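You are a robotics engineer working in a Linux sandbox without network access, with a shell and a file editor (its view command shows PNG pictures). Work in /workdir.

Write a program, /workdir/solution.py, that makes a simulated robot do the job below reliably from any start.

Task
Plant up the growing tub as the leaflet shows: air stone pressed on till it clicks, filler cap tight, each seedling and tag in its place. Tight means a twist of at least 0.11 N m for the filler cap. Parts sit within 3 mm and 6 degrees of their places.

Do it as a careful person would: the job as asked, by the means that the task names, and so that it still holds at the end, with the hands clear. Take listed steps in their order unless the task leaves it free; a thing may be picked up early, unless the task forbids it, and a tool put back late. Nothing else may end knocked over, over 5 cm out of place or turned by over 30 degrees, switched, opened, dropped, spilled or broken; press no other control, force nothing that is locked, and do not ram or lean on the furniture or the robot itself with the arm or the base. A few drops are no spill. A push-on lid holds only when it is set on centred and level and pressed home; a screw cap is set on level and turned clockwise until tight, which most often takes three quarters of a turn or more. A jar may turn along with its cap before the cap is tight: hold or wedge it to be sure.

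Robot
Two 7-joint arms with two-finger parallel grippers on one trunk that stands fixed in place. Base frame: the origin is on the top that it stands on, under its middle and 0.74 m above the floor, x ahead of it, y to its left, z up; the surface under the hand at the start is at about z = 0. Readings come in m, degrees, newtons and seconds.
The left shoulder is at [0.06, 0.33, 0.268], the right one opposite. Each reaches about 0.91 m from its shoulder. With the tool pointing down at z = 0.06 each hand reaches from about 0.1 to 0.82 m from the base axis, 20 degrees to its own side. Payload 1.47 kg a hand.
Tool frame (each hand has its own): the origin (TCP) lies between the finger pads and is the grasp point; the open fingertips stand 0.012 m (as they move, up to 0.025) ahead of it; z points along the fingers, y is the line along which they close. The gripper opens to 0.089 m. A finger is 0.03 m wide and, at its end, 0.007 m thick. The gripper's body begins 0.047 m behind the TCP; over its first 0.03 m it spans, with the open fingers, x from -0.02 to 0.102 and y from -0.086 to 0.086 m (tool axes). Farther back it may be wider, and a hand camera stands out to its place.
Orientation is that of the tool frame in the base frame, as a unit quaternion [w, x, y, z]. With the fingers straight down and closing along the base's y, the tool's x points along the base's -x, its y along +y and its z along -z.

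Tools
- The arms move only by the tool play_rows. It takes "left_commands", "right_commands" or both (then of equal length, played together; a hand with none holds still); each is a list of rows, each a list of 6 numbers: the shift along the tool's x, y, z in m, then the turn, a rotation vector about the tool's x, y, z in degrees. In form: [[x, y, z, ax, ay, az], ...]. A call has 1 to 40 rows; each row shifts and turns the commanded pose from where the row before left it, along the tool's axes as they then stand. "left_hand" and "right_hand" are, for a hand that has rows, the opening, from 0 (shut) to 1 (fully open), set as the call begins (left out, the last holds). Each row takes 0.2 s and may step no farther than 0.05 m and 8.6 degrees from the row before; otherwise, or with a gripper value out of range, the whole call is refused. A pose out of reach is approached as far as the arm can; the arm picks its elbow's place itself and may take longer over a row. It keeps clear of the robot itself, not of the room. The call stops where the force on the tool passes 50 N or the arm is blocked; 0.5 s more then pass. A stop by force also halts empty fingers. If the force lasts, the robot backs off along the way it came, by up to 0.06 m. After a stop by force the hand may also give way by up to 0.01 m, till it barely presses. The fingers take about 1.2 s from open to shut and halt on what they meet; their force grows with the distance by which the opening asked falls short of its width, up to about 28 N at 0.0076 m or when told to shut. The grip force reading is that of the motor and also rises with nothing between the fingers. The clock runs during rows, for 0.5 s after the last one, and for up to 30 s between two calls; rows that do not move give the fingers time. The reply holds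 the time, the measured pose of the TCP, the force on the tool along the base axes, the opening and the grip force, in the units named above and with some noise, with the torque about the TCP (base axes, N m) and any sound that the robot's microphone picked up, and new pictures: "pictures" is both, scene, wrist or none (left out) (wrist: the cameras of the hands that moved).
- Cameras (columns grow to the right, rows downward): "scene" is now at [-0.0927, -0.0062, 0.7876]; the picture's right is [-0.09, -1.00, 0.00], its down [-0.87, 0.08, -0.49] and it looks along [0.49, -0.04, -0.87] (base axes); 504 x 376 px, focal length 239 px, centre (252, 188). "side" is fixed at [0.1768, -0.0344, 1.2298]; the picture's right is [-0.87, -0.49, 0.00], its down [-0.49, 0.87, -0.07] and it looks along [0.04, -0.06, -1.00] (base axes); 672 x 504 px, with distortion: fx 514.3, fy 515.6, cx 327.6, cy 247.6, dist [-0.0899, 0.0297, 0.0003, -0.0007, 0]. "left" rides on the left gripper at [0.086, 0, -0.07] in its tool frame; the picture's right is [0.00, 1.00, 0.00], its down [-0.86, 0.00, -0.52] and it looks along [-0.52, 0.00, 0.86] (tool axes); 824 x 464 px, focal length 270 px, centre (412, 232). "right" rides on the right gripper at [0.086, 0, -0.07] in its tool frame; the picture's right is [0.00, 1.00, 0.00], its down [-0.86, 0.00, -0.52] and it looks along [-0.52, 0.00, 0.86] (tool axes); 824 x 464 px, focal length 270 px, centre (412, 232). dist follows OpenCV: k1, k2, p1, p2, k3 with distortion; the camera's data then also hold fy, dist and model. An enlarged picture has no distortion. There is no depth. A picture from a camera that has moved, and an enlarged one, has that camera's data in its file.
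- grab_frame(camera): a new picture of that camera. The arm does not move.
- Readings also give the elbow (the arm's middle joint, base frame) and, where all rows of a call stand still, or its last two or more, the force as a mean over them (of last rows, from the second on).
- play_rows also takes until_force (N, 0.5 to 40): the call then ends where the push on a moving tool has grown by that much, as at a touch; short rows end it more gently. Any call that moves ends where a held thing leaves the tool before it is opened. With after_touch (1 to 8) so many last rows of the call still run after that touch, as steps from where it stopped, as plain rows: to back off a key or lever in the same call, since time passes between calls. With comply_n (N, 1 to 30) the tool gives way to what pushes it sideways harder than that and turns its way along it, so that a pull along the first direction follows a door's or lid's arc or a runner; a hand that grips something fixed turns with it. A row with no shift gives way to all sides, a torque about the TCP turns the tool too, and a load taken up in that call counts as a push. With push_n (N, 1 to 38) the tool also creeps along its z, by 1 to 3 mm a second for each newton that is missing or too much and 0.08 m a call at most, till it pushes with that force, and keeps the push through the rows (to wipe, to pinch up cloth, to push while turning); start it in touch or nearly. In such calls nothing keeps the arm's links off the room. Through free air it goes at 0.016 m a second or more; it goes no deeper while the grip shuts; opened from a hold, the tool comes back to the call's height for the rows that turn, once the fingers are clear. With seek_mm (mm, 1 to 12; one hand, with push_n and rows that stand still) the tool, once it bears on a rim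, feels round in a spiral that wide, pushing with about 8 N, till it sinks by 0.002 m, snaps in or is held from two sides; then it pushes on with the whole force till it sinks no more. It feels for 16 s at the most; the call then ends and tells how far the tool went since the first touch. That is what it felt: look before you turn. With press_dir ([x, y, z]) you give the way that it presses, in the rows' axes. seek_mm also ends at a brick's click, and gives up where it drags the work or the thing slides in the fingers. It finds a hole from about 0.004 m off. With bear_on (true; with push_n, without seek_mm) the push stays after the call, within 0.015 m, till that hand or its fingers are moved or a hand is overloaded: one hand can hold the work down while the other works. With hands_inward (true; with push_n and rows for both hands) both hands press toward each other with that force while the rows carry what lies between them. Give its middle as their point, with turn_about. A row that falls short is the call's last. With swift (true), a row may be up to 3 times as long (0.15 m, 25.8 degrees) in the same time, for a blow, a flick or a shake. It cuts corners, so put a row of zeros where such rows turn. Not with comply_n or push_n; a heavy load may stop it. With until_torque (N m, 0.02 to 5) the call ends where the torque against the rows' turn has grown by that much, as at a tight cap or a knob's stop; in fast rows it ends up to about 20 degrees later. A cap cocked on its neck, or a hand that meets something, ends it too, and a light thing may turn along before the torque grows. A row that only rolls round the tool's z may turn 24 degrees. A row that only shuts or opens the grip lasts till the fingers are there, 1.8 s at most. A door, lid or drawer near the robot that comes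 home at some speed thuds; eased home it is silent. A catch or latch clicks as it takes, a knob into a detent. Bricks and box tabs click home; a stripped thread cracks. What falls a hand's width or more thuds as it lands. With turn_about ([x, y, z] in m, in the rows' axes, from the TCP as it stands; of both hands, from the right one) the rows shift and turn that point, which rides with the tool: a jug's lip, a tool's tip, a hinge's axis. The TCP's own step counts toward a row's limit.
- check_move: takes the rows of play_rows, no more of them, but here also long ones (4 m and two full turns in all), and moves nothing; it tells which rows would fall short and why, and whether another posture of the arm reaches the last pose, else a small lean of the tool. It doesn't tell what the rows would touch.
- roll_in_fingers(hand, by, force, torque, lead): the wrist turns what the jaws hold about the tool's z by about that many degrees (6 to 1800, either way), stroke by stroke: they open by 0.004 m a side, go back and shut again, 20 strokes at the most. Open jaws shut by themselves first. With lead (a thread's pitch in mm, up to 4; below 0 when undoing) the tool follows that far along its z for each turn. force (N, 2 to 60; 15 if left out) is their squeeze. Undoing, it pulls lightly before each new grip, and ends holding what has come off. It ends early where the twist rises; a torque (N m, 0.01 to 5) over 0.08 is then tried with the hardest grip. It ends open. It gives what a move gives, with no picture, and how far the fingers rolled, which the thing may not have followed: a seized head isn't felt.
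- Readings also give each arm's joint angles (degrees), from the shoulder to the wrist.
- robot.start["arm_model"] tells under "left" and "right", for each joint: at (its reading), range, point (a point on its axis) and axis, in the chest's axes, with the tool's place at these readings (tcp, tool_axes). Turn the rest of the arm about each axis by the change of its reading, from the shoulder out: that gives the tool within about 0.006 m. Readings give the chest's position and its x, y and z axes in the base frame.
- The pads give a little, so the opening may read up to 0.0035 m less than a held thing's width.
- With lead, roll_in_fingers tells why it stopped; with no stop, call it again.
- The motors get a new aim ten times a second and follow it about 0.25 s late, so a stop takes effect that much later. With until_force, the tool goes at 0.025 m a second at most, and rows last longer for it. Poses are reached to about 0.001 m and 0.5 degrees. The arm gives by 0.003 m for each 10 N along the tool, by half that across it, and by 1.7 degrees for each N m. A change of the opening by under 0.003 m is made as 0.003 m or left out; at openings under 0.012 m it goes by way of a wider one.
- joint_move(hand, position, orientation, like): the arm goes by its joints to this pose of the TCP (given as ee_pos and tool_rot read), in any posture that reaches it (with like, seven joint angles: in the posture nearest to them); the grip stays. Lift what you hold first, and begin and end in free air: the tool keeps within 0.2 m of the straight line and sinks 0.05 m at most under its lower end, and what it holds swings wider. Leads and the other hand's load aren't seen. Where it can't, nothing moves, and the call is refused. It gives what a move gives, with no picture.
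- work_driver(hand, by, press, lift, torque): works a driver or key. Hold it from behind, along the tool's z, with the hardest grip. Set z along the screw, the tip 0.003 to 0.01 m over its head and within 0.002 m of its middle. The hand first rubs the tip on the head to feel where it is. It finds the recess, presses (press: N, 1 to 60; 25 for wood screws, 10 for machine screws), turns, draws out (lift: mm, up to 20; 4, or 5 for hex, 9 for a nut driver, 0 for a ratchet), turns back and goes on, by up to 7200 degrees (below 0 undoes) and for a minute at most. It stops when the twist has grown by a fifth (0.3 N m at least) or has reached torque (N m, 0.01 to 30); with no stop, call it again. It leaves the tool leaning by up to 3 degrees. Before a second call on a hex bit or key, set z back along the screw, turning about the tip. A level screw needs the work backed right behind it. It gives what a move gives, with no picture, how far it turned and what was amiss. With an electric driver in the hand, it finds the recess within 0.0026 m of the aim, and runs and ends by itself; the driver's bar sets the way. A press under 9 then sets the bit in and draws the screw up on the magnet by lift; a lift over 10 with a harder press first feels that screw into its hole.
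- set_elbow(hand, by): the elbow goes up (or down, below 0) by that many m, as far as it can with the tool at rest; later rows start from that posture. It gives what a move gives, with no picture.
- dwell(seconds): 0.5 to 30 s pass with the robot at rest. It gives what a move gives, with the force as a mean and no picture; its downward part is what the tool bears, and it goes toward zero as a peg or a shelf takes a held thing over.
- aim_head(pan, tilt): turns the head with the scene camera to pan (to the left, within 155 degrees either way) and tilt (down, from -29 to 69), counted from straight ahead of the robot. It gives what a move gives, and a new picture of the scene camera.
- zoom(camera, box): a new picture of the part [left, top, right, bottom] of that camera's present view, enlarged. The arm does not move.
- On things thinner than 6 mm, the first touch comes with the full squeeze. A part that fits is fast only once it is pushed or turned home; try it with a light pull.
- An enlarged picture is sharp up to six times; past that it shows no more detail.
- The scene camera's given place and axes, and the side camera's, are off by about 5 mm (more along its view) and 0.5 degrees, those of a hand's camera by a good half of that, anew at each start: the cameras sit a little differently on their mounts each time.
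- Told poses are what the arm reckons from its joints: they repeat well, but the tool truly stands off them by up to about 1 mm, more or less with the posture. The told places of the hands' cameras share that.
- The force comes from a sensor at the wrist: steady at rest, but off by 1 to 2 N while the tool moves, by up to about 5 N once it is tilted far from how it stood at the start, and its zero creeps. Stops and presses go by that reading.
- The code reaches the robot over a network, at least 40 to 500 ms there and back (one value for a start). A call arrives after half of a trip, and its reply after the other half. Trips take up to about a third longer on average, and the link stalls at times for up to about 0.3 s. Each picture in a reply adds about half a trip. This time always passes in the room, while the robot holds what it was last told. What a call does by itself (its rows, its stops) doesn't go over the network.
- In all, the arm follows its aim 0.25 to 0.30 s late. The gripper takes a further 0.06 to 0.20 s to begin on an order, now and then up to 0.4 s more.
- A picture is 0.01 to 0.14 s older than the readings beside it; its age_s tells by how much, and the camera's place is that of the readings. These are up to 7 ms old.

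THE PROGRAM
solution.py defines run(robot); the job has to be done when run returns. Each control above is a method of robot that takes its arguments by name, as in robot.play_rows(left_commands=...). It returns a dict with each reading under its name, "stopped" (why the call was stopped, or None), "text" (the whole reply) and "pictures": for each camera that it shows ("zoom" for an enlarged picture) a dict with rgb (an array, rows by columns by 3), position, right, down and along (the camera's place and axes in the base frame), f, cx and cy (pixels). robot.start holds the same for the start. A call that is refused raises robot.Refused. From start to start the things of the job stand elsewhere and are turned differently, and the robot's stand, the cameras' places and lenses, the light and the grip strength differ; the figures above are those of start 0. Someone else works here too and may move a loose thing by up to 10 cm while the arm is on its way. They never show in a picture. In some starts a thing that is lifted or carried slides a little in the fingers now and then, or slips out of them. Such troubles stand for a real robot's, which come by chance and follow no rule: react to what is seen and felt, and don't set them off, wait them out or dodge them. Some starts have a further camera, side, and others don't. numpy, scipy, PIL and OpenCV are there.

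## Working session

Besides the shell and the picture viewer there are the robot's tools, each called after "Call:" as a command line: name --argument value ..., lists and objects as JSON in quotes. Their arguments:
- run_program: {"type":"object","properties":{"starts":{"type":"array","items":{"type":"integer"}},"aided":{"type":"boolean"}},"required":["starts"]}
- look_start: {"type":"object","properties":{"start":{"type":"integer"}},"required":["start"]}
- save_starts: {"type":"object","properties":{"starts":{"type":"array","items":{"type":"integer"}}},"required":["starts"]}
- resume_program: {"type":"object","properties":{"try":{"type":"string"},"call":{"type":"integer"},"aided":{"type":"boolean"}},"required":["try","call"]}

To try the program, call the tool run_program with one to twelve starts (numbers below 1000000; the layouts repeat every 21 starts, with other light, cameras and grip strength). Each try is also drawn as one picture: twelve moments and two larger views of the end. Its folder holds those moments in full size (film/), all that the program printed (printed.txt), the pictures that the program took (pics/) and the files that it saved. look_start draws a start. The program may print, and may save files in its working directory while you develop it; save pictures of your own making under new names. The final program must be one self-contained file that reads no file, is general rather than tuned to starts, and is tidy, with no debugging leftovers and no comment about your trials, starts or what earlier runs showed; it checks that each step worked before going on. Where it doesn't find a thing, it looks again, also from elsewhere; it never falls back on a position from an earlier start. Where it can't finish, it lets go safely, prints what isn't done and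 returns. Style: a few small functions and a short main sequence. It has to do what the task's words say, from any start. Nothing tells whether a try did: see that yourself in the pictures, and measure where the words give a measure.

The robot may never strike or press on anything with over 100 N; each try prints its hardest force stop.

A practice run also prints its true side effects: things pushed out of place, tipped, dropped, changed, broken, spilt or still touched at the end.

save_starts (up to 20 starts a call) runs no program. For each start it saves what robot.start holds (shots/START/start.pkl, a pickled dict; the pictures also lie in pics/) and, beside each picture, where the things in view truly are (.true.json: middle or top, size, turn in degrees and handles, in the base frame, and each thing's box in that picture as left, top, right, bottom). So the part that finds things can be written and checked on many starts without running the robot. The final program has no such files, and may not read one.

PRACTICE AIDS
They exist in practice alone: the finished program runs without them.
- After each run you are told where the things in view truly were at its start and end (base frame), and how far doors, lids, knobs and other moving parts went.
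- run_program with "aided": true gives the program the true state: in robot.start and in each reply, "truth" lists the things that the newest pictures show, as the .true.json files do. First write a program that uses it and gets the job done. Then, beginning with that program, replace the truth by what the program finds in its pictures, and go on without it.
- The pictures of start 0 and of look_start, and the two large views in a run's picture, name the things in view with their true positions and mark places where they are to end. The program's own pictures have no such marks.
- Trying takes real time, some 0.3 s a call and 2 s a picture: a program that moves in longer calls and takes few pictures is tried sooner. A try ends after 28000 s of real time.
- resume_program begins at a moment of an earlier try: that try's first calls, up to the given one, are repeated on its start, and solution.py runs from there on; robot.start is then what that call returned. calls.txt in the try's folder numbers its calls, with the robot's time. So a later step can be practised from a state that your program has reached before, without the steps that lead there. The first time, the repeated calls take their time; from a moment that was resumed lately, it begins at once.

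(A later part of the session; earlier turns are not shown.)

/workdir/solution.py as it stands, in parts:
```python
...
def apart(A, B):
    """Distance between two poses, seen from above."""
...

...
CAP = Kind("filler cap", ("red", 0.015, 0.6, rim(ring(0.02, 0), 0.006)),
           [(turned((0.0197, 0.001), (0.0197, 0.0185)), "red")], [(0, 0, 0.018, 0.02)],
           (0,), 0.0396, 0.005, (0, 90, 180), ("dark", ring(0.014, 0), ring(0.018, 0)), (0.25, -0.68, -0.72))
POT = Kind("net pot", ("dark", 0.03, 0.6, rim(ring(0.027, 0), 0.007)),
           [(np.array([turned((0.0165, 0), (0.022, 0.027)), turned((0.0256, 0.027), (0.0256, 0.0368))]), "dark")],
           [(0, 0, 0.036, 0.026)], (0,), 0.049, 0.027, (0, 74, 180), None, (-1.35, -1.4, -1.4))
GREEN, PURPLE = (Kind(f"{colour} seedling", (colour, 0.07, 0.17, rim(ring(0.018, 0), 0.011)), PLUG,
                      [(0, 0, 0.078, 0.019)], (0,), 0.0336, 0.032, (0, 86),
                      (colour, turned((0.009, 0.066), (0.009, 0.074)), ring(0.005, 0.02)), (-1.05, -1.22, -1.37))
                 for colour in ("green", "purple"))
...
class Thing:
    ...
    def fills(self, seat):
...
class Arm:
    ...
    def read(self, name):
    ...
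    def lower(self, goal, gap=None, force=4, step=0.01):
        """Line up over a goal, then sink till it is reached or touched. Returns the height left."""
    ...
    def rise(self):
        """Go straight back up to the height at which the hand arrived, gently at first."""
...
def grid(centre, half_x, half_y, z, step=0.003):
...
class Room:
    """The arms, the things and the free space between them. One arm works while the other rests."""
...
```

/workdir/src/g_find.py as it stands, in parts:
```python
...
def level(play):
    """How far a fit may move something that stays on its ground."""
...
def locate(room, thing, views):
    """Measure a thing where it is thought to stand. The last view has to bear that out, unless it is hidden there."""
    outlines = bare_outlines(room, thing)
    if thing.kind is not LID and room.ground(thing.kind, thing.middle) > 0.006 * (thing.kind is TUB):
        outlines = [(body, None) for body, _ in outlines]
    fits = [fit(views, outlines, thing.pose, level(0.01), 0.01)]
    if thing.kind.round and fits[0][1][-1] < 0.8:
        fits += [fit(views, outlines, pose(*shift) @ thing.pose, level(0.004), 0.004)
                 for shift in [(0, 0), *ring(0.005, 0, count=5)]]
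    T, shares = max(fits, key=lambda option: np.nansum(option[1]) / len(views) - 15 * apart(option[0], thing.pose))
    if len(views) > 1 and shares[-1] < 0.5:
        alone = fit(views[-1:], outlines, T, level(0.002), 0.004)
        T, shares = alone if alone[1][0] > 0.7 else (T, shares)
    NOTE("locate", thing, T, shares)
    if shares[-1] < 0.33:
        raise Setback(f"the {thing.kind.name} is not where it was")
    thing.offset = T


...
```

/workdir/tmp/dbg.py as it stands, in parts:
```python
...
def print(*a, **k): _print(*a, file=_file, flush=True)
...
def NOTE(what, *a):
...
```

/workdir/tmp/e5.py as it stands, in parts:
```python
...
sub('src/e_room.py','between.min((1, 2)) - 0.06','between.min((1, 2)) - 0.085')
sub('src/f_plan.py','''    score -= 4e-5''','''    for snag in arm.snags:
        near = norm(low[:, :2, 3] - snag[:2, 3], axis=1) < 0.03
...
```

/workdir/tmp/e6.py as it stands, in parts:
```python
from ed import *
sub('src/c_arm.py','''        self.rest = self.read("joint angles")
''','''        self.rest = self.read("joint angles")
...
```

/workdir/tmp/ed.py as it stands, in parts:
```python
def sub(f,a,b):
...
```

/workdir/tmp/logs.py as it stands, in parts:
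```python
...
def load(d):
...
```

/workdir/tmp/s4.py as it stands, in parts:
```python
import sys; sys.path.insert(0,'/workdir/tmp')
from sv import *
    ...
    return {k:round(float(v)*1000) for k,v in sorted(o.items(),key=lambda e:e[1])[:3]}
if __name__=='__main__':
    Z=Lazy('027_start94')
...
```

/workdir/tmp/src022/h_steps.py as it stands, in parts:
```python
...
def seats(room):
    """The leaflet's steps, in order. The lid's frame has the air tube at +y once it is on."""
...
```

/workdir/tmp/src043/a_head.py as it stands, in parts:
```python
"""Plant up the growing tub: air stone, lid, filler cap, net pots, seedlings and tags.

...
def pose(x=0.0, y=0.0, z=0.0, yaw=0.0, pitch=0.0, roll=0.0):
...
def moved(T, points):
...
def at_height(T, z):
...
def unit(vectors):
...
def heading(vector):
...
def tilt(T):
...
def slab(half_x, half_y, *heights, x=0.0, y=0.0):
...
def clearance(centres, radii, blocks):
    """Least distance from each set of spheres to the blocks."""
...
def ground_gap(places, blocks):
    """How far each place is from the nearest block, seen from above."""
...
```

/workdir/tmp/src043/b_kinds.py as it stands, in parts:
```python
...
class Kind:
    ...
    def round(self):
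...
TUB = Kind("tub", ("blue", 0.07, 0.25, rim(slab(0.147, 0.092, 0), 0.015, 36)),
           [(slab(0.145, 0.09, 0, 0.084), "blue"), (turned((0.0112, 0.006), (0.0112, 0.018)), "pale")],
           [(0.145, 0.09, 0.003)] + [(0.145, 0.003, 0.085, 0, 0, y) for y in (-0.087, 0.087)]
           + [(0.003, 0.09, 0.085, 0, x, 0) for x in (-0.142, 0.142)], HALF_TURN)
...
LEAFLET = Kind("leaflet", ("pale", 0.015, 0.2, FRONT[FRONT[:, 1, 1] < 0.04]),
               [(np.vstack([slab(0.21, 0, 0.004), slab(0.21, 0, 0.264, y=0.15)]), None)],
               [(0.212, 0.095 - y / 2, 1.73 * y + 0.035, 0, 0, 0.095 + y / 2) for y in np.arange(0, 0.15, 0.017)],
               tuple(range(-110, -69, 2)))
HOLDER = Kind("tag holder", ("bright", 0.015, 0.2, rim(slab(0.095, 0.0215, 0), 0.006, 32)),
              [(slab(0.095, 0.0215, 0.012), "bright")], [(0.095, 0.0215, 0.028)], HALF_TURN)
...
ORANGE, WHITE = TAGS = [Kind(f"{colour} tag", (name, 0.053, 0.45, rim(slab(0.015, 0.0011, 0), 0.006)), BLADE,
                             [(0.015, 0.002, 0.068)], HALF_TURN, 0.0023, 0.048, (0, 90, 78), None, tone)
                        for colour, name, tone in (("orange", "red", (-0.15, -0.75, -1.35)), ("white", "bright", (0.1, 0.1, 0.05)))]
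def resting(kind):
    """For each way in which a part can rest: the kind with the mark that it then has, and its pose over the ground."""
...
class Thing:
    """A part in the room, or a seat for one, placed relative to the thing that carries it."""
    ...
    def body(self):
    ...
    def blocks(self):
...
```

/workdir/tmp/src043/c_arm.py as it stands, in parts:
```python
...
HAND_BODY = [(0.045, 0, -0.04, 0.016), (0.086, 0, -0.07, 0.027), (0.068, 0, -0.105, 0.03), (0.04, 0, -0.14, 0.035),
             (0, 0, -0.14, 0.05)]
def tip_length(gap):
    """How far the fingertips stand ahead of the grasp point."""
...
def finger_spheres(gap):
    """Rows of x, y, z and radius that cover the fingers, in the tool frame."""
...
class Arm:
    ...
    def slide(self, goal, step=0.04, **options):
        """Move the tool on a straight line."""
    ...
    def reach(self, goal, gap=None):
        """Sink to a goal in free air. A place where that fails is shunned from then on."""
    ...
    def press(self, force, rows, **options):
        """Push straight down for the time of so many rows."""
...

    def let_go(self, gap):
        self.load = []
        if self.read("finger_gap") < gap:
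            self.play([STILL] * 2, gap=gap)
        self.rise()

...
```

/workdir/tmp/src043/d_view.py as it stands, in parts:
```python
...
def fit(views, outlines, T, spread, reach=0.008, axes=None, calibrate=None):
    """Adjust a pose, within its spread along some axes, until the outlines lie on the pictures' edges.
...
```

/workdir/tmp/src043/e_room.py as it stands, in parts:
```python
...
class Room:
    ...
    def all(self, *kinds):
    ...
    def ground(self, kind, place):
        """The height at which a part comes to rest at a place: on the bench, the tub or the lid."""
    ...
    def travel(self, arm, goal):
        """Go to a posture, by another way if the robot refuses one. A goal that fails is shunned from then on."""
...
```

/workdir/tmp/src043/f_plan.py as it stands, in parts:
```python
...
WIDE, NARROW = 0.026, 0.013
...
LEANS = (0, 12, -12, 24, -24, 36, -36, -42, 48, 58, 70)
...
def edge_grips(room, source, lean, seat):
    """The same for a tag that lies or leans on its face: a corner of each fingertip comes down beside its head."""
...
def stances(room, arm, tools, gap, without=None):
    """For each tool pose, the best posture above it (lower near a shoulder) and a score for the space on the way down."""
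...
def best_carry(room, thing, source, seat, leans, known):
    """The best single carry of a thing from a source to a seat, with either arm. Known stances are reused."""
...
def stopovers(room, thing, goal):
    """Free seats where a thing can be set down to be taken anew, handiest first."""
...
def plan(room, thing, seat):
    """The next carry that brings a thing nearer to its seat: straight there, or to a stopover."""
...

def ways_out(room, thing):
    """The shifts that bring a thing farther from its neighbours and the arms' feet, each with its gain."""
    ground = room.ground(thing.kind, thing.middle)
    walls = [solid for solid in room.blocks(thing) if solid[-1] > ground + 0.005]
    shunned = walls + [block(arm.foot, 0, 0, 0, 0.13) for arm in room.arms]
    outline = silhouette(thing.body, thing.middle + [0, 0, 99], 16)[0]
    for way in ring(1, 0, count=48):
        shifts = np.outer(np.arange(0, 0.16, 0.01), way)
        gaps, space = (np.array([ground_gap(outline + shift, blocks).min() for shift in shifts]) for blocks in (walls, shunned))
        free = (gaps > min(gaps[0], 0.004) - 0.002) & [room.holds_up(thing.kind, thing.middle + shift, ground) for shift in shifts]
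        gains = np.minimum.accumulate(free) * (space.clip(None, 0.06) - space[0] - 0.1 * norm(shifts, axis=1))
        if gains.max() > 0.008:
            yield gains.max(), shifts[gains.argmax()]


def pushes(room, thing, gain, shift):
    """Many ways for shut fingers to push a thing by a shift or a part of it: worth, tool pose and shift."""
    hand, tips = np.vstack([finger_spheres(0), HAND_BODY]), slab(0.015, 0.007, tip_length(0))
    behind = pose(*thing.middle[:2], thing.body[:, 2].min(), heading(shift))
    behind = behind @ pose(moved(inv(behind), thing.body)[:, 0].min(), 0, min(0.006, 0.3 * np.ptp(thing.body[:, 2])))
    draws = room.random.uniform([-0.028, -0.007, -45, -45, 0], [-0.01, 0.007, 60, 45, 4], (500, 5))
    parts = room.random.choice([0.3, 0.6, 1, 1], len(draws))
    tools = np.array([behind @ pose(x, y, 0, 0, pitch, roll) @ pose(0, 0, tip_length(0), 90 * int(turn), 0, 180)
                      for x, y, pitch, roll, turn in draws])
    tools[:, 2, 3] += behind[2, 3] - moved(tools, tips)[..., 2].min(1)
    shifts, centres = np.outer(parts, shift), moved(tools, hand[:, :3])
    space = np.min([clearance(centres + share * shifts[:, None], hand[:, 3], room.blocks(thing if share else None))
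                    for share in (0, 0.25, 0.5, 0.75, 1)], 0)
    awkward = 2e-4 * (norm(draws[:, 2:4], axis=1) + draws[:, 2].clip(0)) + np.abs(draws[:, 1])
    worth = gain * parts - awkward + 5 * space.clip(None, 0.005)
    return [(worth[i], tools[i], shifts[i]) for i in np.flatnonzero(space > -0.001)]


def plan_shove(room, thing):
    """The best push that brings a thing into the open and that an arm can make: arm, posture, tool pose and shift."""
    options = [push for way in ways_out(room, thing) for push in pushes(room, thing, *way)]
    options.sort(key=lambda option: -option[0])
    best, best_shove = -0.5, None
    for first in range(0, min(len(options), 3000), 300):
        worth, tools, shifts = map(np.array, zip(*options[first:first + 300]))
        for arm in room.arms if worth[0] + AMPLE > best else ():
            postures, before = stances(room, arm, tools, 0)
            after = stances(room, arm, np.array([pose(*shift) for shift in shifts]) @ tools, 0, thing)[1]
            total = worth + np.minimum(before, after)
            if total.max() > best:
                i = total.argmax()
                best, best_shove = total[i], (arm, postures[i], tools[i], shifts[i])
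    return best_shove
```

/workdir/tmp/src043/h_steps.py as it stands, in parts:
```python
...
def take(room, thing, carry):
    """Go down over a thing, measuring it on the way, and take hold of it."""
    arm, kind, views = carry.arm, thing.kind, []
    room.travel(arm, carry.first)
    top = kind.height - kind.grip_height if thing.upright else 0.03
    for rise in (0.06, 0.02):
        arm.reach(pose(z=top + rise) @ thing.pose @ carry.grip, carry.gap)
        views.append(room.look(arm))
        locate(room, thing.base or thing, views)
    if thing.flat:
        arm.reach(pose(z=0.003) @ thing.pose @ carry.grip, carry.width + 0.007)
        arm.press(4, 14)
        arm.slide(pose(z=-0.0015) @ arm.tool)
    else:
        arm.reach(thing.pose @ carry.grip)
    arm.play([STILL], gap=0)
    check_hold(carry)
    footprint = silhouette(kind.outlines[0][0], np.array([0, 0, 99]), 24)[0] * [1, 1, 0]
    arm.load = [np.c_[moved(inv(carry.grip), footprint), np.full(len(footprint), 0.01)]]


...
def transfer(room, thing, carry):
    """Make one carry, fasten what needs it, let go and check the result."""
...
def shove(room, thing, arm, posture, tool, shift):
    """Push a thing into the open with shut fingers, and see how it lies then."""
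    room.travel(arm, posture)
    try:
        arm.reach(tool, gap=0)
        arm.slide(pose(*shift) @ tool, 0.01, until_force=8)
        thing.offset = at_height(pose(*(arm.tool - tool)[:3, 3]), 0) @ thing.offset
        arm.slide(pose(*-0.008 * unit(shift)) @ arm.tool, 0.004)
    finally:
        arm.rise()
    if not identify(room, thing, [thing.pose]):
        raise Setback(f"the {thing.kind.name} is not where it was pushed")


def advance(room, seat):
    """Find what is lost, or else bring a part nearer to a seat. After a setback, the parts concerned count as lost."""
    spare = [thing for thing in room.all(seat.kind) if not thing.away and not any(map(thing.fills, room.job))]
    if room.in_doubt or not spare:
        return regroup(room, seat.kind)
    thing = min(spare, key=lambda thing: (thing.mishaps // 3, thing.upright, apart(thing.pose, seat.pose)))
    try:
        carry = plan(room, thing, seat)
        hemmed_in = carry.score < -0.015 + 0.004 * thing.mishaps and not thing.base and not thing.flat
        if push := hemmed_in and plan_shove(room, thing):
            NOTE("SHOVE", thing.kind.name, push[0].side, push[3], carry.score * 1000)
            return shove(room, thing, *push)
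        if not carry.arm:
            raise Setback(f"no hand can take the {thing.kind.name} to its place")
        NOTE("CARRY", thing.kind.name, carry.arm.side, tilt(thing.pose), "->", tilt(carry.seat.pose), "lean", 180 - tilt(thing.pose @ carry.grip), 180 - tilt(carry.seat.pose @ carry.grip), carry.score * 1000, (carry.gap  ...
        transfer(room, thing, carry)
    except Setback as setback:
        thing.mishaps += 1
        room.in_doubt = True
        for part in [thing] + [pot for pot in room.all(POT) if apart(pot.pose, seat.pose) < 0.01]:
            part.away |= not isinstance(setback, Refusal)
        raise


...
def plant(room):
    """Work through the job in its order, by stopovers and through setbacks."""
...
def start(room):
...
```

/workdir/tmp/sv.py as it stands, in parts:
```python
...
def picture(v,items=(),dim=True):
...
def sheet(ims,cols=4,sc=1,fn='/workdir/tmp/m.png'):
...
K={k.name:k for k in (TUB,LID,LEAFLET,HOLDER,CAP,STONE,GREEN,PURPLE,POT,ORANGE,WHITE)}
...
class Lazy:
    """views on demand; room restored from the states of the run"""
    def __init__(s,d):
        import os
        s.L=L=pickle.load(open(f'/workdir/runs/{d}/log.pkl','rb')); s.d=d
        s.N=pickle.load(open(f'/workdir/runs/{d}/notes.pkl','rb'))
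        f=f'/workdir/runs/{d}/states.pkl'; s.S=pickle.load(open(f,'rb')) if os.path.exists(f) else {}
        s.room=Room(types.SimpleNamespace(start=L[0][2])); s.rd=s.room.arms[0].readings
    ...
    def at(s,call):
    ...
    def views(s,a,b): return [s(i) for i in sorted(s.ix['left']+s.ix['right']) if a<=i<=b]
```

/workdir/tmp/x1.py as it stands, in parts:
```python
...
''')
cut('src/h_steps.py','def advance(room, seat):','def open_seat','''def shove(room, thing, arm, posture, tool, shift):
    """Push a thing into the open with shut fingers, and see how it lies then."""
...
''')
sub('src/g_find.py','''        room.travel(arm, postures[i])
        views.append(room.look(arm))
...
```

```bash
cd /workdir && python3 - <<'E'
import sys; sys.path.insert(0,'tmp')
from ed import *
sub('src/g_find.py','''    if len(views) > 1 and shares[-1] < 0.5:
        alone = fit(views[-1:], outlines, T, level(0.002), 0.004)
        T, shares = alone if alone[1][0] > 0.7 else (T, shares)
''','''    if len(views) > 1 and shares[-1] < 0.33:
        T, shares = fit(views[-1:], outlines, T, level(0.002), 0.004)
''')
sub('src/f_plan.py','''    tools[:, 2, 3] += behind[2, 3] - moved(tools, tips)[..., 2].min(1)
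''','''    corners = np.array([corners[corners[:, 2].argmin()] for corners in moved(tools, tips)])
    tools[:, :3, 3] += (thing.pose @ pose(z=0.052))[:3, 3] - corners if thing.flat else (behind[:3, 3] - corners) * [0, 0, 1]
''')
sub('src/f_plan.py','''room.blocks(thing if share else None))''','''room.blocks(thing if share or thing.flat else None))''')
sub('src/f_plan.py','''stances(room, arm, tools, 0)
''','''stances(room, arm, tools, 0, thing if thing.flat else None)
''')
E
cat > tmp/q6.py <<'E'
import sys,os; sys.path.insert(0,'/workdir/tmp')
from s4 import *
import pickle
def state(d):
    S=pickle.load(open(f'/workdir/runs/{d}/states.pkl','rb')); return S
def cases(part):
    seen=set()
    for d in sorted(glob.glob('/workdir/runs/04[023]_start*')):
        d=d.split('/')[-1]; lay=int(d.split('start')[1])%21
        if lay in seen: continue
        S=state(d); ks=[k for k in S if sum(b==1 and 'seedling' in n for n,o,b,a in S[k]['things'])==4]
        if not ks: continue
        seen.add(lay)
        if len(seen)%2==part: yield d,min(ks)
def pickable(room,tag):
    best=-1
    for lean in (12,-12,24,-24,36,-36):
        h,w=edge_grips(room,tag,lean,None)
        for a in room.arms: best=max(best,stances(room,a,tag.pose@h,w+NARROW,tag)[1].max())
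    return best
if __name__=='__main__':
  rng=np.random.default_rng(1); out=[]
  for d,k in cases(int(sys.argv[1])):
    Z=Lazy(d); res=[]
    for n in range(8):
        room=Z.at(k); seats=room.job[-4:]; leaf=room.all(LEAFLET)[0]
        if len(sys.argv)>2: seats=sorted(seats,key=lambda s:-abs((inv(leaf.pose)@s.pose)[1,3]))
        m=n%4
        for s in seats[:m]:
            t=[t for t in room.all(s.kind) if t.base.kind is HOLDER][0]; t.offset,t.base=s.offset,s.base
        tag=[t for t in room.all(seats[m].kind) if t.base.kind is HOLDER][0]
        a,b=tag.pose[:2,3],seats[m].pose[:2,3]
        for _ in range(200):
            p=a+(b-a)*rng.uniform(0,1)+rng.normal(0,.05,2); g=room.ground(WHITE,np.r_[p,0])
            T=pose(*p,g,rng.uniform(0,360))@list(resting(WHITE))[1][1]; t=Thing(tag.kind,T)
            walls=[s for s in room.blocks(tag) if s[-1]>g+.005]
            if ground_gap(t.body,walls).min()>0 and all(room.ground(WHITE,q)==g for q in t.body[::3]): break
        tag.offset,tag.base=T,None
        sc=pickable(room,tag); steps=[]
        t0=time.time()
        while sc<-.012 and len(steps)<3:
            push=plan_shove(room,tag)
            if not push: steps.append('x'); break
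            tag.offset=pose(*push[3])@tag.offset; sc=pickable(room,tag); steps.append(f'{norm(push[3])*100:.0f}')
        res.append(('ok' if sc>-.012 else 'BAD')+('L' if g else '')+('('+','.join(steps)+')' if steps else ''))
    print(d,*res,flush=True)
E
(timeout 400 python3 tmp/q6.py 0 > tmp/a.txt 2>&1 &) ; timeout 400 python3 tmp/q6.py 1 > tmp/b.txt 2>&1; sleep 5; cat tmp/a.txt tmp/b.txt
```

```text
040_start75 ok ok ok ok ok(6) ok ok ok
040_start77 ok ok ok ok ok ok ok okL(6)
040_start79 ok(6) ok ok ok BADL(x) ok(5) ok(9) ok(5)
040_start81 ok ok okL ok(7) ok ok ok ok
040_start83 ok(9) ok ok ok(7,5) ok ok ok ok
040_start85 okL ok(7) ok ok ok(9) okL ok(14) ok(7)
042_start87 ok ok ok ok ok ok okL ok
042_start90 ok(6) ok(14) ok ok okL(2) okL(7) ok ok
042_start92 ok ok ok(5) ok ok(7) ok(7) ok(11) ok
043_start88 ok(6) ok okL ok ok ok ok(3) ok
040_start74 ok ok ok okL(5) ok(7) ok ok ok(12)
040_start76 ok(7) ok ok(7) ok ok ok(6) ok ok
040_start78 ok(9) ok(3) ok(8) BADL(x) ok(8) ok ok(6) ok
040_start80 ok(5) ok ok ok(5) ok(7) ok ok ok
040_start82 ok(6) ok(7) ok okL(4) okL(7) ok(8) ok ok
040_start84 ok(11) ok BAD(1,x) BAD(1,x) ok(11) ok BAD(x) ok(9)
042_start86 ok ok okL ok(4) ok ok ok okL(11)
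042_start89 ok ok BAD(4,x) okL(5) ok ok(7) ok ok
042_start91 ok ok ok ok ok(6) ok(6) ok ok
042_start93 ok(4,15) BAD(9,6,x) okL(4) ok ok ok ok ok(10)
```

```bash
cd /workdir && python3 - <<'E'
import sys; sys.path.insert(0,'tmp')
from ed import *
sub('src/c_arm.py','''    def let_go(self, gap):''','''    def touch_down(self, goal, gap):
        """Sink to a goal on a surface, and stay lightly pressed on it."""
        self.reach(pose(z=0.003) @ goal, gap)
        self.press(4, 14)
        self.slide(pose(z=-0.0015) @ self.tool)

    def let_go(self, gap):''')
sub('src/h_steps.py','''        arm.reach(pose(z=0.003) @ thing.pose @ carry.grip, carry.width + 0.007)
        arm.press(4, 14)
        arm.slide(pose(z=-0.0015) @ arm.tool)
''','''        arm.touch_down(thing.pose @ carry.grip, carry.width + 0.007)
''')
sub('src/h_steps.py','''    """Push a thing into the open with shut fingers, and see how it lies then."""
    room.travel(arm, posture)
    try:
        arm.reach(tool, gap=0)
        arm.slide(pose(*shift) @ tool, 0.01, until_force=8)
        thing.offset = at_height(pose(*(arm.tool - tool)[:3, 3]), 0) @ thing.offset
        arm.slide(pose(*-0.008 * unit(shift)) @ arm.tool, 0.004)
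''','''    """Push a thing into the open with shut fingers, or drag it if it is flat, and see how it lies then."""
    room.travel(arm, posture)
    try:
        (arm.touch_down if thing.flat else arm.reach)(tool, gap=0)
        arm.slide(pose(*shift) @ arm.tool, 0.01, until_force=15 if thing.flat else 8)
        thing.offset = at_height(pose(*(arm.tool - tool)[:3, 3]), 0) @ thing.offset
        if not thing.flat:
            arm.slide(pose(*-0.008 * unit(shift)) @ arm.tool, 0.004)
''')
sub('src/h_steps.py',' and not thing.base and not thing.flat\n',' and not thing.base\n')
sub('src/f_plan.py','''"""Many ways for shut fingers to push a thing by a shift or a part of it: worth, tool pose and shift."""''','''"""Many ways for shut fingers to push or drag a thing by a shift or a part of it: worth, tool pose and shift."""''')
E
cat > tmp/q7.py <<'E'
import sys; sys.path.insert(0,'/workdir/tmp')
from q6 import *
for d,c in (('043_start89',535),('043_start105',1480)):
    Z=Lazy(d); ks=[k for k in sorted(Z.S) if k>=c-400 and any('tag' in n and b is None and not a and abs(o[2][1])>.88 for n,o,b,a in Z.S[k]['things'])]; print(d,ks[:4])
    room=Z.at(ks[0] if c>1000 else c); tag=[t for t in room.all(*TAGS) if t.flat][0]; print(tag.middle,[(t.kind.name,t.pose[:2,3].round(3).tolist(),round(float(heading(t.pose[:3,0])))) for t in room.things[:4]])
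    for n in range(4):
        sc=pickable(room,tag); print('pick',sc)
        if sc>-.012: break
        t0=time.time(); W=list(ways_out(room,tag)); print([(round(g,3),s[:2].round(2).tolist()) for g,s in W][:8]); push=plan_shove(room,tag); print(time.time()-t0)
        if not push: break
        print(push[0].side,push[3],180-tilt(push[2]),push[2][:3,3]); tag.offset=pose(*push[3])@tag.offset
E
python3 tmp/q7.py
```

```text
043_start89 [474, 576, 1488]
[ 0.46  -0.145  0.001] [('tub', [0.275, -0.132], -10), ('lid', [0.275, -0.132], -10), ('tag holder', [0.453, -0.466], 90), ('leaflet', [0.48, -0.117], -93)]
pick -1
[(np.float64(0.008), [-0.01, 0.0]), (np.float64(0.008), [-0.01, 0.0]), (np.float64(0.008), [-0.01, 0.0]), (np.float64(0.009), [-0.01, 0.0]), (np.float64(0.009), [-0.01, -0.0]), (np.float64(0.009), [-0.01, -0.0]), (np.float64(0.008), [-0.01, -0.0]), (np.float64(0.008), [-0.01, -0.02])]
0.8990273475646973
043_start105 [1355]
[ 0.444 -0.235  0.001] [('tub', [0.322, -0.045], -102), ('lid', [0.322, -0.045], -102), ('tag holder', [0.456, -0.362], -88), ('leaflet', [0.6, -0.055], -78)]
pick -1
[(np.float64(0.021), [0.1, 0.0]), (np.float64(0.029), [0.1, 0.01]), (np.float64(0.032), [0.09, 0.02]), (np.float64(0.036), [0.08, 0.03]), (np.float64(0.037), [0.07, 0.04]), (np.float64(0.038), [0.06, 0.04]), (np.float64(0.039), [0.04, 0.04]), (np.float64(0.039), [0.04, 0.05])]
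6.211920976638794
left [0.042 0.042 0.   ] 5.472450424243732 [ 0.475 -0.23   0.027]
pick 0.011834111293601651
```

```bash
cd /workdir && cat > tmp/q8.py <<'E'
import sys; sys.path.insert(0,'/workdir/tmp')
from q6 import *
Z=Lazy('043_start89'); room=Z.at(576); tag=[t for t in room.all(*TAGS) if t.flat][0]
hand, tips = np.vstack([finger_spheres(0), HAND_BODY]), slab(0.015, 0.007, tip_length(0))
rng=np.random.default_rng(0); D=rng.uniform([-65,-65,0],[65,65,360],(20000,3))
tools=np.array([pose(0,0,0,0,p,r)@pose(0,0,0,t,0,180) for p,r,t in D])
c=np.array([c[c[:,2].argmin()] for c in moved(tools,tips)]); tools[:,:3,3]+=(tag.pose@pose(z=.052))[:3,3]-c
for name in ('with','without'):
    for sh in ((0,0,0),(0,-.04,0),(-.01,-.08,0),(-.02,-.12,0)):
        C=moved(tools,hand[:,:3])+sh; sp=np.minimum(clearance(C,hand[:,3],room.blocks(tag)),(C[...,2]-hand[:,3]).min(1)+.003)
        print(name,sh,(sp>0).sum(),sp.max().round(4),D[sp.argmax()].round())
    for t in room.all(ORANGE): t.away=True
E
python3 tmp/q8.py; python3 - <<'E'
import sys; sys.path.insert(0,'/workdir/tmp')
from q6 import *
for p in (0,1):
  for d,k in cases(p):
    S=state(d)[k]['things']; tub=Thing(TUB,np.array(S[1][1])); leaf=Thing(LEAFLET,np.array(S[3][1]))
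    print(int(d.split('start')[1])%21, round(float(ground_gap(tub.body,leaf.blocks()).min())*100),end='; ')
E
```

```text
with (0, 0, 0) 0 -0.007 [  8.  31. 129.]
with (0, -0.04, 0) 0 -0.0029 [ 11.  -9. 214.]
with (-0.01, -0.08, 0) 415 0.0053 [-13.  59. 124.]
with (-0.02, -0.12, 0) 2558 0.0055 [  8.  51. 138.]
without (0, 0, 0) 0 -0.0058 [ 13. -12. 213.]
without (0, -0.04, 0) 0 -0.0029 [ 11.  -9. 214.]
without (-0.01, -0.08, 0) 426 0.0053 [-13.  59. 124.]
without (-0.02, -0.12, 0) 2596 0.0055 [  8.  51. 138.]
12 9; 14 7; 16 18; 18 8; 20 3; 1 0; 3 3; 6 5; 8 13; 4 9; 11 13; 13 4; 15 6; 17 13; 19 11; 0 6; 2 2; 5 6; 7 14; 9 5; 
```

```bash
cd /workdir && grep -E "SETBACK|CARRY|SHOVE|DROP|GAVE|identify" runs/043_start100/notes.txt | cut -c1-130 | awk 'f||/DROP/{f=1;print}' | head -22; grep -E "SETBACK|CARRY|SHOVE|DROP|GAVE|identify" runs/043_start100/notes.txt | cut -c1-130 | awk 'f||/DROP purple/{f=1;print}' | head -12; cat > tmp/q9.py <<'E'
import sys; sys.path.insert(0,'/workdir/tmp')
from s4 import *
ims=[]
for d,name,pick in (('043_start100','net pot',0),('043_start100','net pot',4),('043_start100','purple seedling',0),('043_start102','green seedling',0)):
    Z=Lazy(d); ids=[(i,T) for i,w,n,T0,T in Z.N if w=='identify' and n==name]; i,T=ids[pick]; Z.at(i)
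    V=Z.views(i-22,i)[-6:]; print(d,name,i,T[:3,3],tilt(T)); ims.append(picture(V[0],[(K[name].outlines,T)],False))
sheet(ims,2)
E
python3 tmp/q9.py
```

```text
DROP net pot way [ 0.246 -0.165  0.253]
SETBACK the net pot is not in the fingers
[403] identify net pot d=[  92.5   13.5 -185.5] -136.4/74.0 ERR=[ 37.5 173.8   0.1] tilt 74 0.2 6 
[425] identify net pot d=[  62.  -166.7 -185.5] -164.6/74.0 ERR=[ 1.3 -0.2  0.1] tilt 74 0.98 6 
SETBACK no hand can take the net pot to its place
[466] identify net pot d=[ 0.4 -0.4  0. ] -0.4/74.0 ERR=[ 1.5 -0.3  0.1] tilt 74 0.97 6 
SETBACK no hand can take the net pot to its place
[507] identify net pot d=[-0.1 -0.3  0. ] -0.0/74.0 ERR=[ 1.4 -0.6  0.1] tilt 74 0.99 6 
[507] CARRY net pot right 0.0 -> 0.0 lean 0.0 0.0 13.88 26.0
SETBACK something slipped out of the right hand
GAVE UP the net pot could not be put in its place
[564] identify net pot d=[-0.2  0.4  0. ] 0.1/74.0 ERR=[ 1.3 -0.3  0.1] tilt 74 0.98 6 
SETBACK no hand can take the net pot to its place
[605] identify net pot d=[ 0.2 -0.1  0. ] -0.0/74.0 ERR=[ 1.4 -0.3  0.1] tilt 74 0.97 6 
SETBACK no hand can take the net pot to its place
[646] identify net pot d=[-0.1  0.1 -0. ] 0.0/74.0 ERR=[ 1.4 -0.2  0.1] tilt 74 0.95 6 
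[667] identify net pot d=[171.   -1.6  -0. ] -16.4/74.0 ERR=[ 0.3 -0.5  0.1] tilt 74 0.93 6 
[687] identify net pot d=[ -93.6 -225.1   -0. ] -3.8/74.0 ERR=[ -93.6 -221.4    0.1] tilt 74 0.41 6 
[708] identify net pot d=[-119.  -247.5   15.8] 6.6/101.0 ERR=[-101.  -222.2    7.5] tilt 74 0.4 6 
[731] identify net pot d=[-209.5  375.    -0. ] 14.8/74.0 ERR=[-65.8 -74.1 -58.9] tilt 0 0.73 6 
[753] identify net pot d=[175.5 162.   19.6] -62.3/180.0 ERR=[ 14.3 148.6  -3.2] tilt 74 0.2 6 
[774] identify net pot d=[ 157.6 -244.6   17.5] 18.3/105.8 ERR=[  -3.5 -240.6    7.8] tilt 74 0.19 6 
DROP purple seedling way [ 0.344 -0.058  0.279]
SETBACK the purple seedling is not in the fingers
[1027] identify purple seedling d=[ -70.9   45.8 -190.2] 163.9/110.9 ERR=[-180.5  136.2    1.2] tilt 86 0.36 6 
[1048] identify purple seedling d=[ 143.7  -53.  -208.2] -90.2/86.0 ERR=[ 0.6  2.6 -0.1] tilt 86 1.0 6 
[1070] identify net pot d=[0. 0. 0.] 45.0/0.0 ERR=[-0.5  0.6 -0. ] tilt 0 1.0 6 lid
[1070] SHOVE purple seedling right [-0.0336  0.1256  0.    ] -1000
SETBACK something is in the way of the right hand
[1116] identify purple seedling d=[-5.6  1.8  0. ] 0.3/86.0 ERR=[-0.7  2.7 -0.1] tilt 86 0.97 6 
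[1138] identify net pot d=[0. 0. 0.] -0.0/0.0 ERR=[-0.6  0.5  0. ] tilt 0 1.0 6 lid
[1138] SHOVE purple seedling left [-0.0311  0.1159  0.    ] -1000
SETBACK something is in the way of the left hand
[1186] identify purple seedling d=[-4.9  2.5  0. ] 0.4/86.0 ERR=[ 0.5  2.1 -0.1] tilt 86 0.96 6 
043_start100 net pot 403 [ 0.338 -0.152  0.017] 74.0
043_start100 net pot 564 [ 0.308 -0.332  0.017] 74.0
043_start100 purple seedling 1027 [ 0.273 -0.012  0.032] 110.92633266522121
043_start102 green seedling 540 [0.26  0.019 0.066] 0.0
```

View /workdir/tmp/m.png

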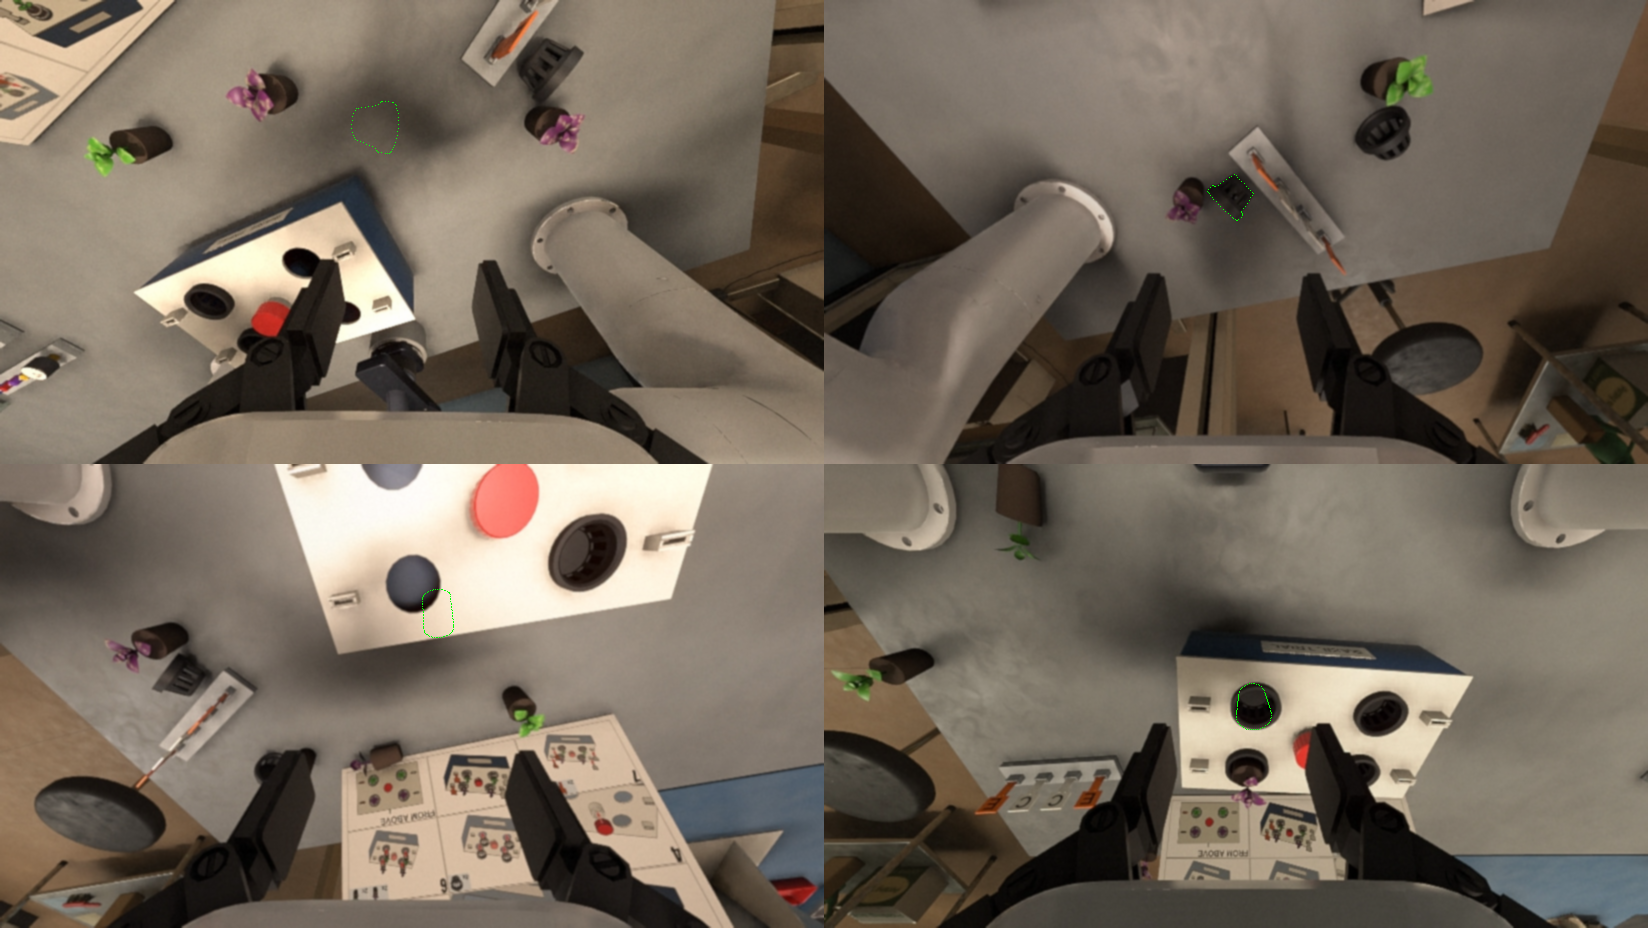

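```bash
cd /workdir && python3 - <<'E'
import sys; sys.path.insert(0,'tmp')
from ed import *
sub('src/f_plan.py','''def ways_out(room, thing):''','''def plan_clearing(room, thing):
    """A loose neighbour that stands close to a thing, and a carry that takes it elsewhere."""
    for other in room.all(CAP, POT, GREEN, PURPLE):
        if other is not thing and other.upright and not other.base and not other.away and apart(other.pose, thing.pose) < 0.09:
            known, spots = {}, [spot for spot in stopovers(room, other, other.pose) if not spot.base]
            for spot in [spot for spot in spots if apart(spot.pose, thing.pose) > 0.15][:4]:
                if (carry := best_carry(room, other, other, spot, LEANS, known)).score > 0:
                    return other, carry
    return None


def ways_out(room, thing):''')
sub('src/h_steps.py','''        if push := hemmed_in and plan_shove(room, thing):
''','''        if clearing := hemmed_in and plan_clearing(room, thing):
            NOTE("CLEAR", clearing[0].kind.name, clearing[1].seat.pose[:2, 3], clearing[1].score * 1000)
            return transfer(room, *clearing)
        if push := hemmed_in and plan_shove(room, thing):
''')
E
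cat > tmp/q10.py <<'E'
import sys; sys.path.insert(0,'/workdir/tmp')
from s4 import *
Z=Lazy('043_start100'); room=Z.at(425); pot=[t for t in room.all(POT) if not t.upright][0]
seat=[s for s in room.job if not any(t.fills(s) for t in room.things)][0]
t0=time.time(); o,c=plan_clearing(room,pot); print(o.kind.name,c.seat.pose[:2,3],c.score,time.time()-t0); o.offset=c.seat.offset
c=plan(room,pot,seat); print(c.score,time.time()-t0); p=plan_shove(room,pot); print(p and p[3])
E
python3 tmp/q10.py
cat > tmp/probe_drag.py <<'E'

LIMIT = 420
def _run(robot):
    room = Room(robot); start(room); tags = room.all(*TAGS); room.job = [replace(t) for t in tags]
    rng = np.random.default_rng(1); g = globals(); _plan = plan; forced = set()
    def plan2(room, thing, seat):
        carry = _plan(room, thing, seat)
        if thing.flat and thing not in forced: forced.add(thing); print("FORCED", carry.score); carry.score = -0.5
        return carry
    g["plan"] = plan2
    for tag in (tags[0], tags[3], tags[1]):
        carry = best_carry(room, tag, tag, replace(tag), LEANS, {}); arm = carry.arm
        P = grid((0.35, room.end + 0.58), 0.2, 0.45, 0, 0.01).reshape(-1, 3); gap = ground_gap(P, room.blocks())
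        big = ground_gap(P, [s for t in room.all(TUB, LEAFLET) for s in t.blocks()]); r = norm(P - arm.foot[:3, 3], axis=1)
        ok = (gap > 0.035) & (big < 0.055) & (r > 0.28) & (r < 0.6) & np.array([room.ground(WHITE, p) == 0 for p in P])
        P = rng.permutation(P[ok])[:30]
        tools = np.array([pose(*p[:2], 0.08, yaw) @ carry.grip for p in P for yaw in (0, 90, 180, 270)])
        Q, sc = stances(room, arm, tools, 0.02); i = sc.argmax()
        take(room, tag, carry); arm.rise(); room.travel(arm, Q[i]); arm.lower(tools[i]); arm.let_go(0.03)
        print("DROP", tools[i][:3, 3].round(3)); tag.offset, tag.base, tag.away, room.in_doubt = pose(*tools[i][:2, 3]), None, True, True
        try: plant(room)
        except Setback as s: print("GAVE UP", s); return
E
cat src/*.py tmp/dbg.py tmp/probe_drag.py > solution.py && python3 -c "compile(open('solution.py').read(),'s','exec')" && tail -3 solution.py
```

```text
purple seedling [ 0.175 -0.197] 0.010460952712305807 1.287100076675415
0.0068068914400813895 32.16927695274353
[-0.038  0.092  0.   ]
        print("DROP", tools[i][:3, 3].round(3)); tag.offset, tag.base, tag.away, room.in_doubt = pose(*tools[i][:2, 3]), None, True, True
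        try: plant(room)
        except Setback as s: print("GAVE UP", s); return
```

Call:
run_program --starts '[63,65,68,72]' --aided true

```text
start 63: the program ran to its end; ended at 864 s after 420 calls; force stops 0; side effects: none; picture: runs/044_start63/film.png
truly, at the start (base frame, m): growing tub middle [0.328, -0.049, 0.043], turned -99.0 degrees; tub lid middle [0.361, 0.358, 0.02], turned -96.0 degrees; net pot middle [0.138, -0.503, 0.018], turned -137.0 degrees; green basil seedling middle [0.132, -0.205, 0.039], turned -134.0 degrees; control tag middle [0.458, -0.385, 0.046], turned -88.0 degrees; net pot middle [0.322, -0.328, 0.018], turned -133.0 degrees; green basil seedling middle [0.314, -0.457, 0.039], turned 106.0 degrees; experiment tag middle [0.454, -0.289, 0.046], turned -88.0 degrees; net pot middle [0.406, -0.521, 0.018], turned -78.0 degrees; purple basil seedling middle [0.527, -0.29, 0.039], turned 132.0 degrees; control tag middle [0.456, -0.337, 0.046], turned -88.0 degrees; net pot middle [0.584, -0.404, 0.018], turned 109.0 degrees; purple basil seedling middle [0.217, -0.289, 0.039], turned -162.0 degrees; experiment tag middle [0.46, -0.433, 0.046], turned -88.0 degrees; air stone middle [0.124, 0.02, 0.015], turned 170.0 degrees; filler cap middle [0.213, 0.353, 0.009], turned -175.0 degrees
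truly, at the end (base frame, m): growing tub middle [0.328, -0.049, 0.043], turned -99.0 degrees; tub lid middle [0.361, 0.358, 0.02], turned -96.0 degrees; net pot middle [0.138, -0.503, 0.018], turned -137.0 degrees; green basil seedling middle [0.132, -0.205, 0.039], turned -134.0 degrees; control tag middle [0.457, -0.384, 0.046], turned -88.0 degrees; net pot middle [0.322, -0.328, 0.018], turned -133.0 degrees; green basil seedling middle [0.314, -0.457, 0.039], turned 106.0 degrees; experiment tag middle [0.452, -0.288, 0.046], turned -88.0 degrees; net pot middle [0.406, -0.521, 0.018], turned -78.0 degrees; purple basil seedling middle [0.527, -0.29, 0.039], turned 132.0 degrees; control tag middle [0.453, -0.336, 0.046], turned -87.0 degrees; net pot middle [0.584, -0.404, 0.018], turned 109.0 degrees; purple basil seedling middle [0.217, -0.289, 0.039], turned -162.0 degrees; experiment tag middle [0.438, -0.176, 0.001], turned 0.0 degrees; air stone middle [0.124, 0.02, 0.015], turned 170.0 degrees; filler cap middle [0.213, 0.353, 0.009], turned -175.0 degrees
calls 421 t 864.4 real 1167

start 65: the program ran to its end; ended at 976 s after 420 calls; force stops 0; side effects: none; picture: runs/044_start65/film.png
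truly, at the start (base frame, m): growing tub middle [0.332, 0.065, 0.043], turned -171.0 degrees; tub lid middle [0.414, 0.385, 0.02], turned -178.0 degrees; net pot middle [0.193, -0.115, 0.018], turned 179.0 degrees; green basil seedling middle [0.264, -0.385, 0.039], turned 26.0 degrees; control tag middle [0.455, -0.374, 0.046], turned -90.0 degrees; net pot middle [0.357, -0.243, 0.018], turned 84.0 degrees; green basil seedling middle [0.334, -0.163, 0.039], turned -154.0 degrees; experiment tag middle [0.455, -0.278, 0.046], turned -90.0 degrees; net pot middle [0.176, -0.354, 0.018], turned 7.0 degrees; purple basil seedling middle [0.397, -0.318, 0.039], turned -28.0 degrees; control tag middle [0.455, -0.326, 0.046], turned -90.0 degrees; net pot middle [0.162, -0.231, 0.018], turned -148.0 degrees; purple basil seedling middle [0.633, -0.319, 0.039], turned 118.0 degrees; experiment tag middle [0.455, -0.422, 0.046], turned -90.0 degrees; air stone middle [0.255, 0.253, 0.015], turned 107.0 degrees; filler cap middle [0.165, 0.256, 0.009], turned -153.0 degrees
truly, at the end (base frame, m): growing tub middle [0.332, 0.065, 0.043], turned -171.0 degrees; tub lid middle [0.414, 0.385, 0.02], turned -178.0 degrees; net pot middle [0.193, -0.115, 0.018], turned 179.0 degrees; green basil seedling middle [0.264, -0.385, 0.039], turned 26.0 degrees; control tag middle [0.455, -0.374, 0.046], turned -90.0 degrees; net pot middle [0.357, -0.243, 0.018], turned 84.0 degrees; green basil seedling middle [0.334, -0.163, 0.039], turned -154.0 degrees; experiment tag middle [0.454, -0.278, 0.046], turned -89.0 degrees; net pot middle [0.176, -0.354, 0.018], turned 7.0 degrees; purple basil seedling middle [0.397, -0.318, 0.039], turned -28.0 degrees; control tag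 middle [0.567, -0.296, 0.001], turned 101.0 degrees; net pot middle [0.162, -0.231, 0.018], turned -148.0 degrees; purple basil seedling middle [0.601, -0.444, 0.039], turned 103.0 degrees; experiment tag middle [0.454, -0.423, 0.046], turned -90.0 degrees; air stone middle [0.255, 0.253, 0.015], turned 107.0 degrees; filler cap middle [0.165, 0.256, 0.009], turned -153.0 degrees
calls 421 t 976.3 real 1252

start 68: the program ran to its end; ended at 945 s after 420 calls; force stops 0; side effects: none; picture: runs/044_start68/film.png
truly, at the start (base frame, m): growing tub middle [0.272, -0.127, 0.043], turned -1.0 degrees; tub lid middle [0.434, 0.297, 0.02], turned 99.0 degrees; net pot middle [0.189, -0.366, 0.018], turned 170.0 degrees; green basil seedling middle [0.325, -0.588, 0.039], turned 89.0 degrees; control tag middle [0.451, -0.49, 0.046], turned -90.0 degrees; net pot middle [0.291, -0.487, 0.018], turned 71.0 degrees; green basil seedling middle [0.45, -0.618, 0.039], turned 28.0 degrees; experiment tag middle [0.451, -0.394, 0.046], turned -90.0 degrees; net pot middle [0.136, -0.493, 0.018], turned -14.0 degrees; purple basil seedling middle [0.386, -0.587, 0.039], turned -102.0 degrees; control tag middle [0.451, -0.442, 0.046], turned -90.0 degrees; net pot middle [0.252, -0.586, 0.018], turned 152.0 degrees; purple basil seedling middle [0.299, -0.357, 0.039], turned 86.0 degrees; experiment tag middle [0.451, -0.538, 0.046], turned -90.0 degrees; air stone middle [0.315, 0.087, 0.015], turned 0.0 degrees; filler cap middle [0.179, 0.084, 0.009], turned 102.0 degrees
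truly, at the end (base frame, m): growing tub middle [0.272, -0.127, 0.043], turned -1.0 degrees; tub lid middle [0.434, 0.297, 0.02], turned 99.0 degrees; net pot middle [0.189, -0.366, 0.018], turned 170.0 degrees; green basil seedling middle [0.325, -0.588, 0.039], turned 89.0 degrees; control tag middle [0.451, -0.49, 0.046], turned -90.0 degrees; net pot middle [0.577, -0.548, 0.018], turned 71.0 degrees; green basil seedling middle [0.45, -0.618, 0.039], turned 28.0 degrees; experiment tag middle [0.451, -0.394, 0.046], turned -90.0 degrees; net pot middle [0.136, -0.493, 0.018], turned -14.0 degrees; purple basil seedling middle [0.386, -0.587, 0.039], turned -102.0 degrees; control tag middle [0.451, -0.442, 0.046], turned -90.0 degrees; net pot middle [0.252, -0.586, 0.018], turned 152.0 degrees; purple basil seedling middle [0.552, -0.423, 0.039], turned 88.0 degrees; experiment tag middle [0.328, -0.414, 0.001], turned 68.0 degrees; air stone middle [0.315, 0.087, 0.015], turned 0.0 degrees; filler cap middle [0.179, 0.084, 0.009], turned 102.0 degrees
calls 421 t None real 1266

start 72: the program ran to its end; ended at 1038 s after 420 calls; force stops 0; side effects: hy tag1 is still touched; picture: runs/044_start72/film.png
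truly, at the start (base frame, m): growing tub middle [0.28, -0.109, 0.043], turned -137.0 degrees; tub lid middle [0.424, 0.225, 0.02], turned -170.0 degrees; net pot middle [0.053, -0.449, 0.018], turned 118.0 degrees; green basil seedling middle [0.617, -0.51, 0.039], turned 152.0 degrees; control tag middle [0.447, -0.575, 0.046], turned -93.0 degrees; net pot middle [0.206, -0.391, 0.018], turned 158.0 degrees; green basil seedling middle [0.364, -0.7, 0.039], turned 107.0 degrees; experiment tag middle [0.453, -0.479, 0.046], turned -93.0 degrees; net pot middle [0.081, -0.561, 0.018], turned 22.0 degrees; purple basil seedling middle [0.354, -0.36, 0.039], turned -154.0 degrees; control tag middle [0.45, -0.527, 0.046], turned -93.0 degrees; net pot middle [0.192, -0.599, 0.018], turned -170.0 degrees; purple basil seedling middle [0.331, -0.579, 0.039], turned 42.0 degrees; experiment tag middle [0.444, -0.623, 0.046], turned -93.0 degrees; air stone middle [0.172, 0.235, 0.015], turned 94.0 degrees; filler cap middle [0.216, 0.132, 0.009], turned 118.0 degrees
truly, at the end (base frame, m): growing tub middle [0.28, -0.109, 0.043], turned -137.0 degrees; tub lid middle [0.424, 0.225, 0.02], turned -170.0 degrees; net pot middle [0.053, -0.449, 0.018], turned 118.0 degrees; green basil seedling middle [0.617, -0.51, 0.039], turned 152.0 degrees; control tag middle [0.447, -0.575, 0.046], turned -93.0 degrees; net pot middle [0.206, -0.391, 0.018], turned 158.0 degrees; green basil seedling middle [0.364, -0.7, 0.039], turned 107.0 degrees; experiment tag middle [0.412, -0.358, 0.028], turned 3.0 degrees; net pot middle [0.081, -0.561, 0.018], turned 22.0 degrees; purple basil seedling middle [0.299, -0.439, 0.039], turned 174.0 degrees; control tag middle [0.45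, -0.527, 0.046], turned -93.0 degrees; net pot middle [0.192, -0.599, 0.018], turned -170.0 degrees; purple basil seedling middle [0.331, -0.579, 0.039], turned 42.0 degrees; experiment tag middle [0.446, -0.623, 0.046], turned -94.0 degrees; air stone middle [0.172, 0.235, 0.015], turned 94.0 degrees; filler cap middle [0.216, 0.132, 0.009], turned 118.0 degrees
calls 421 t 1037.4 real 1278
```

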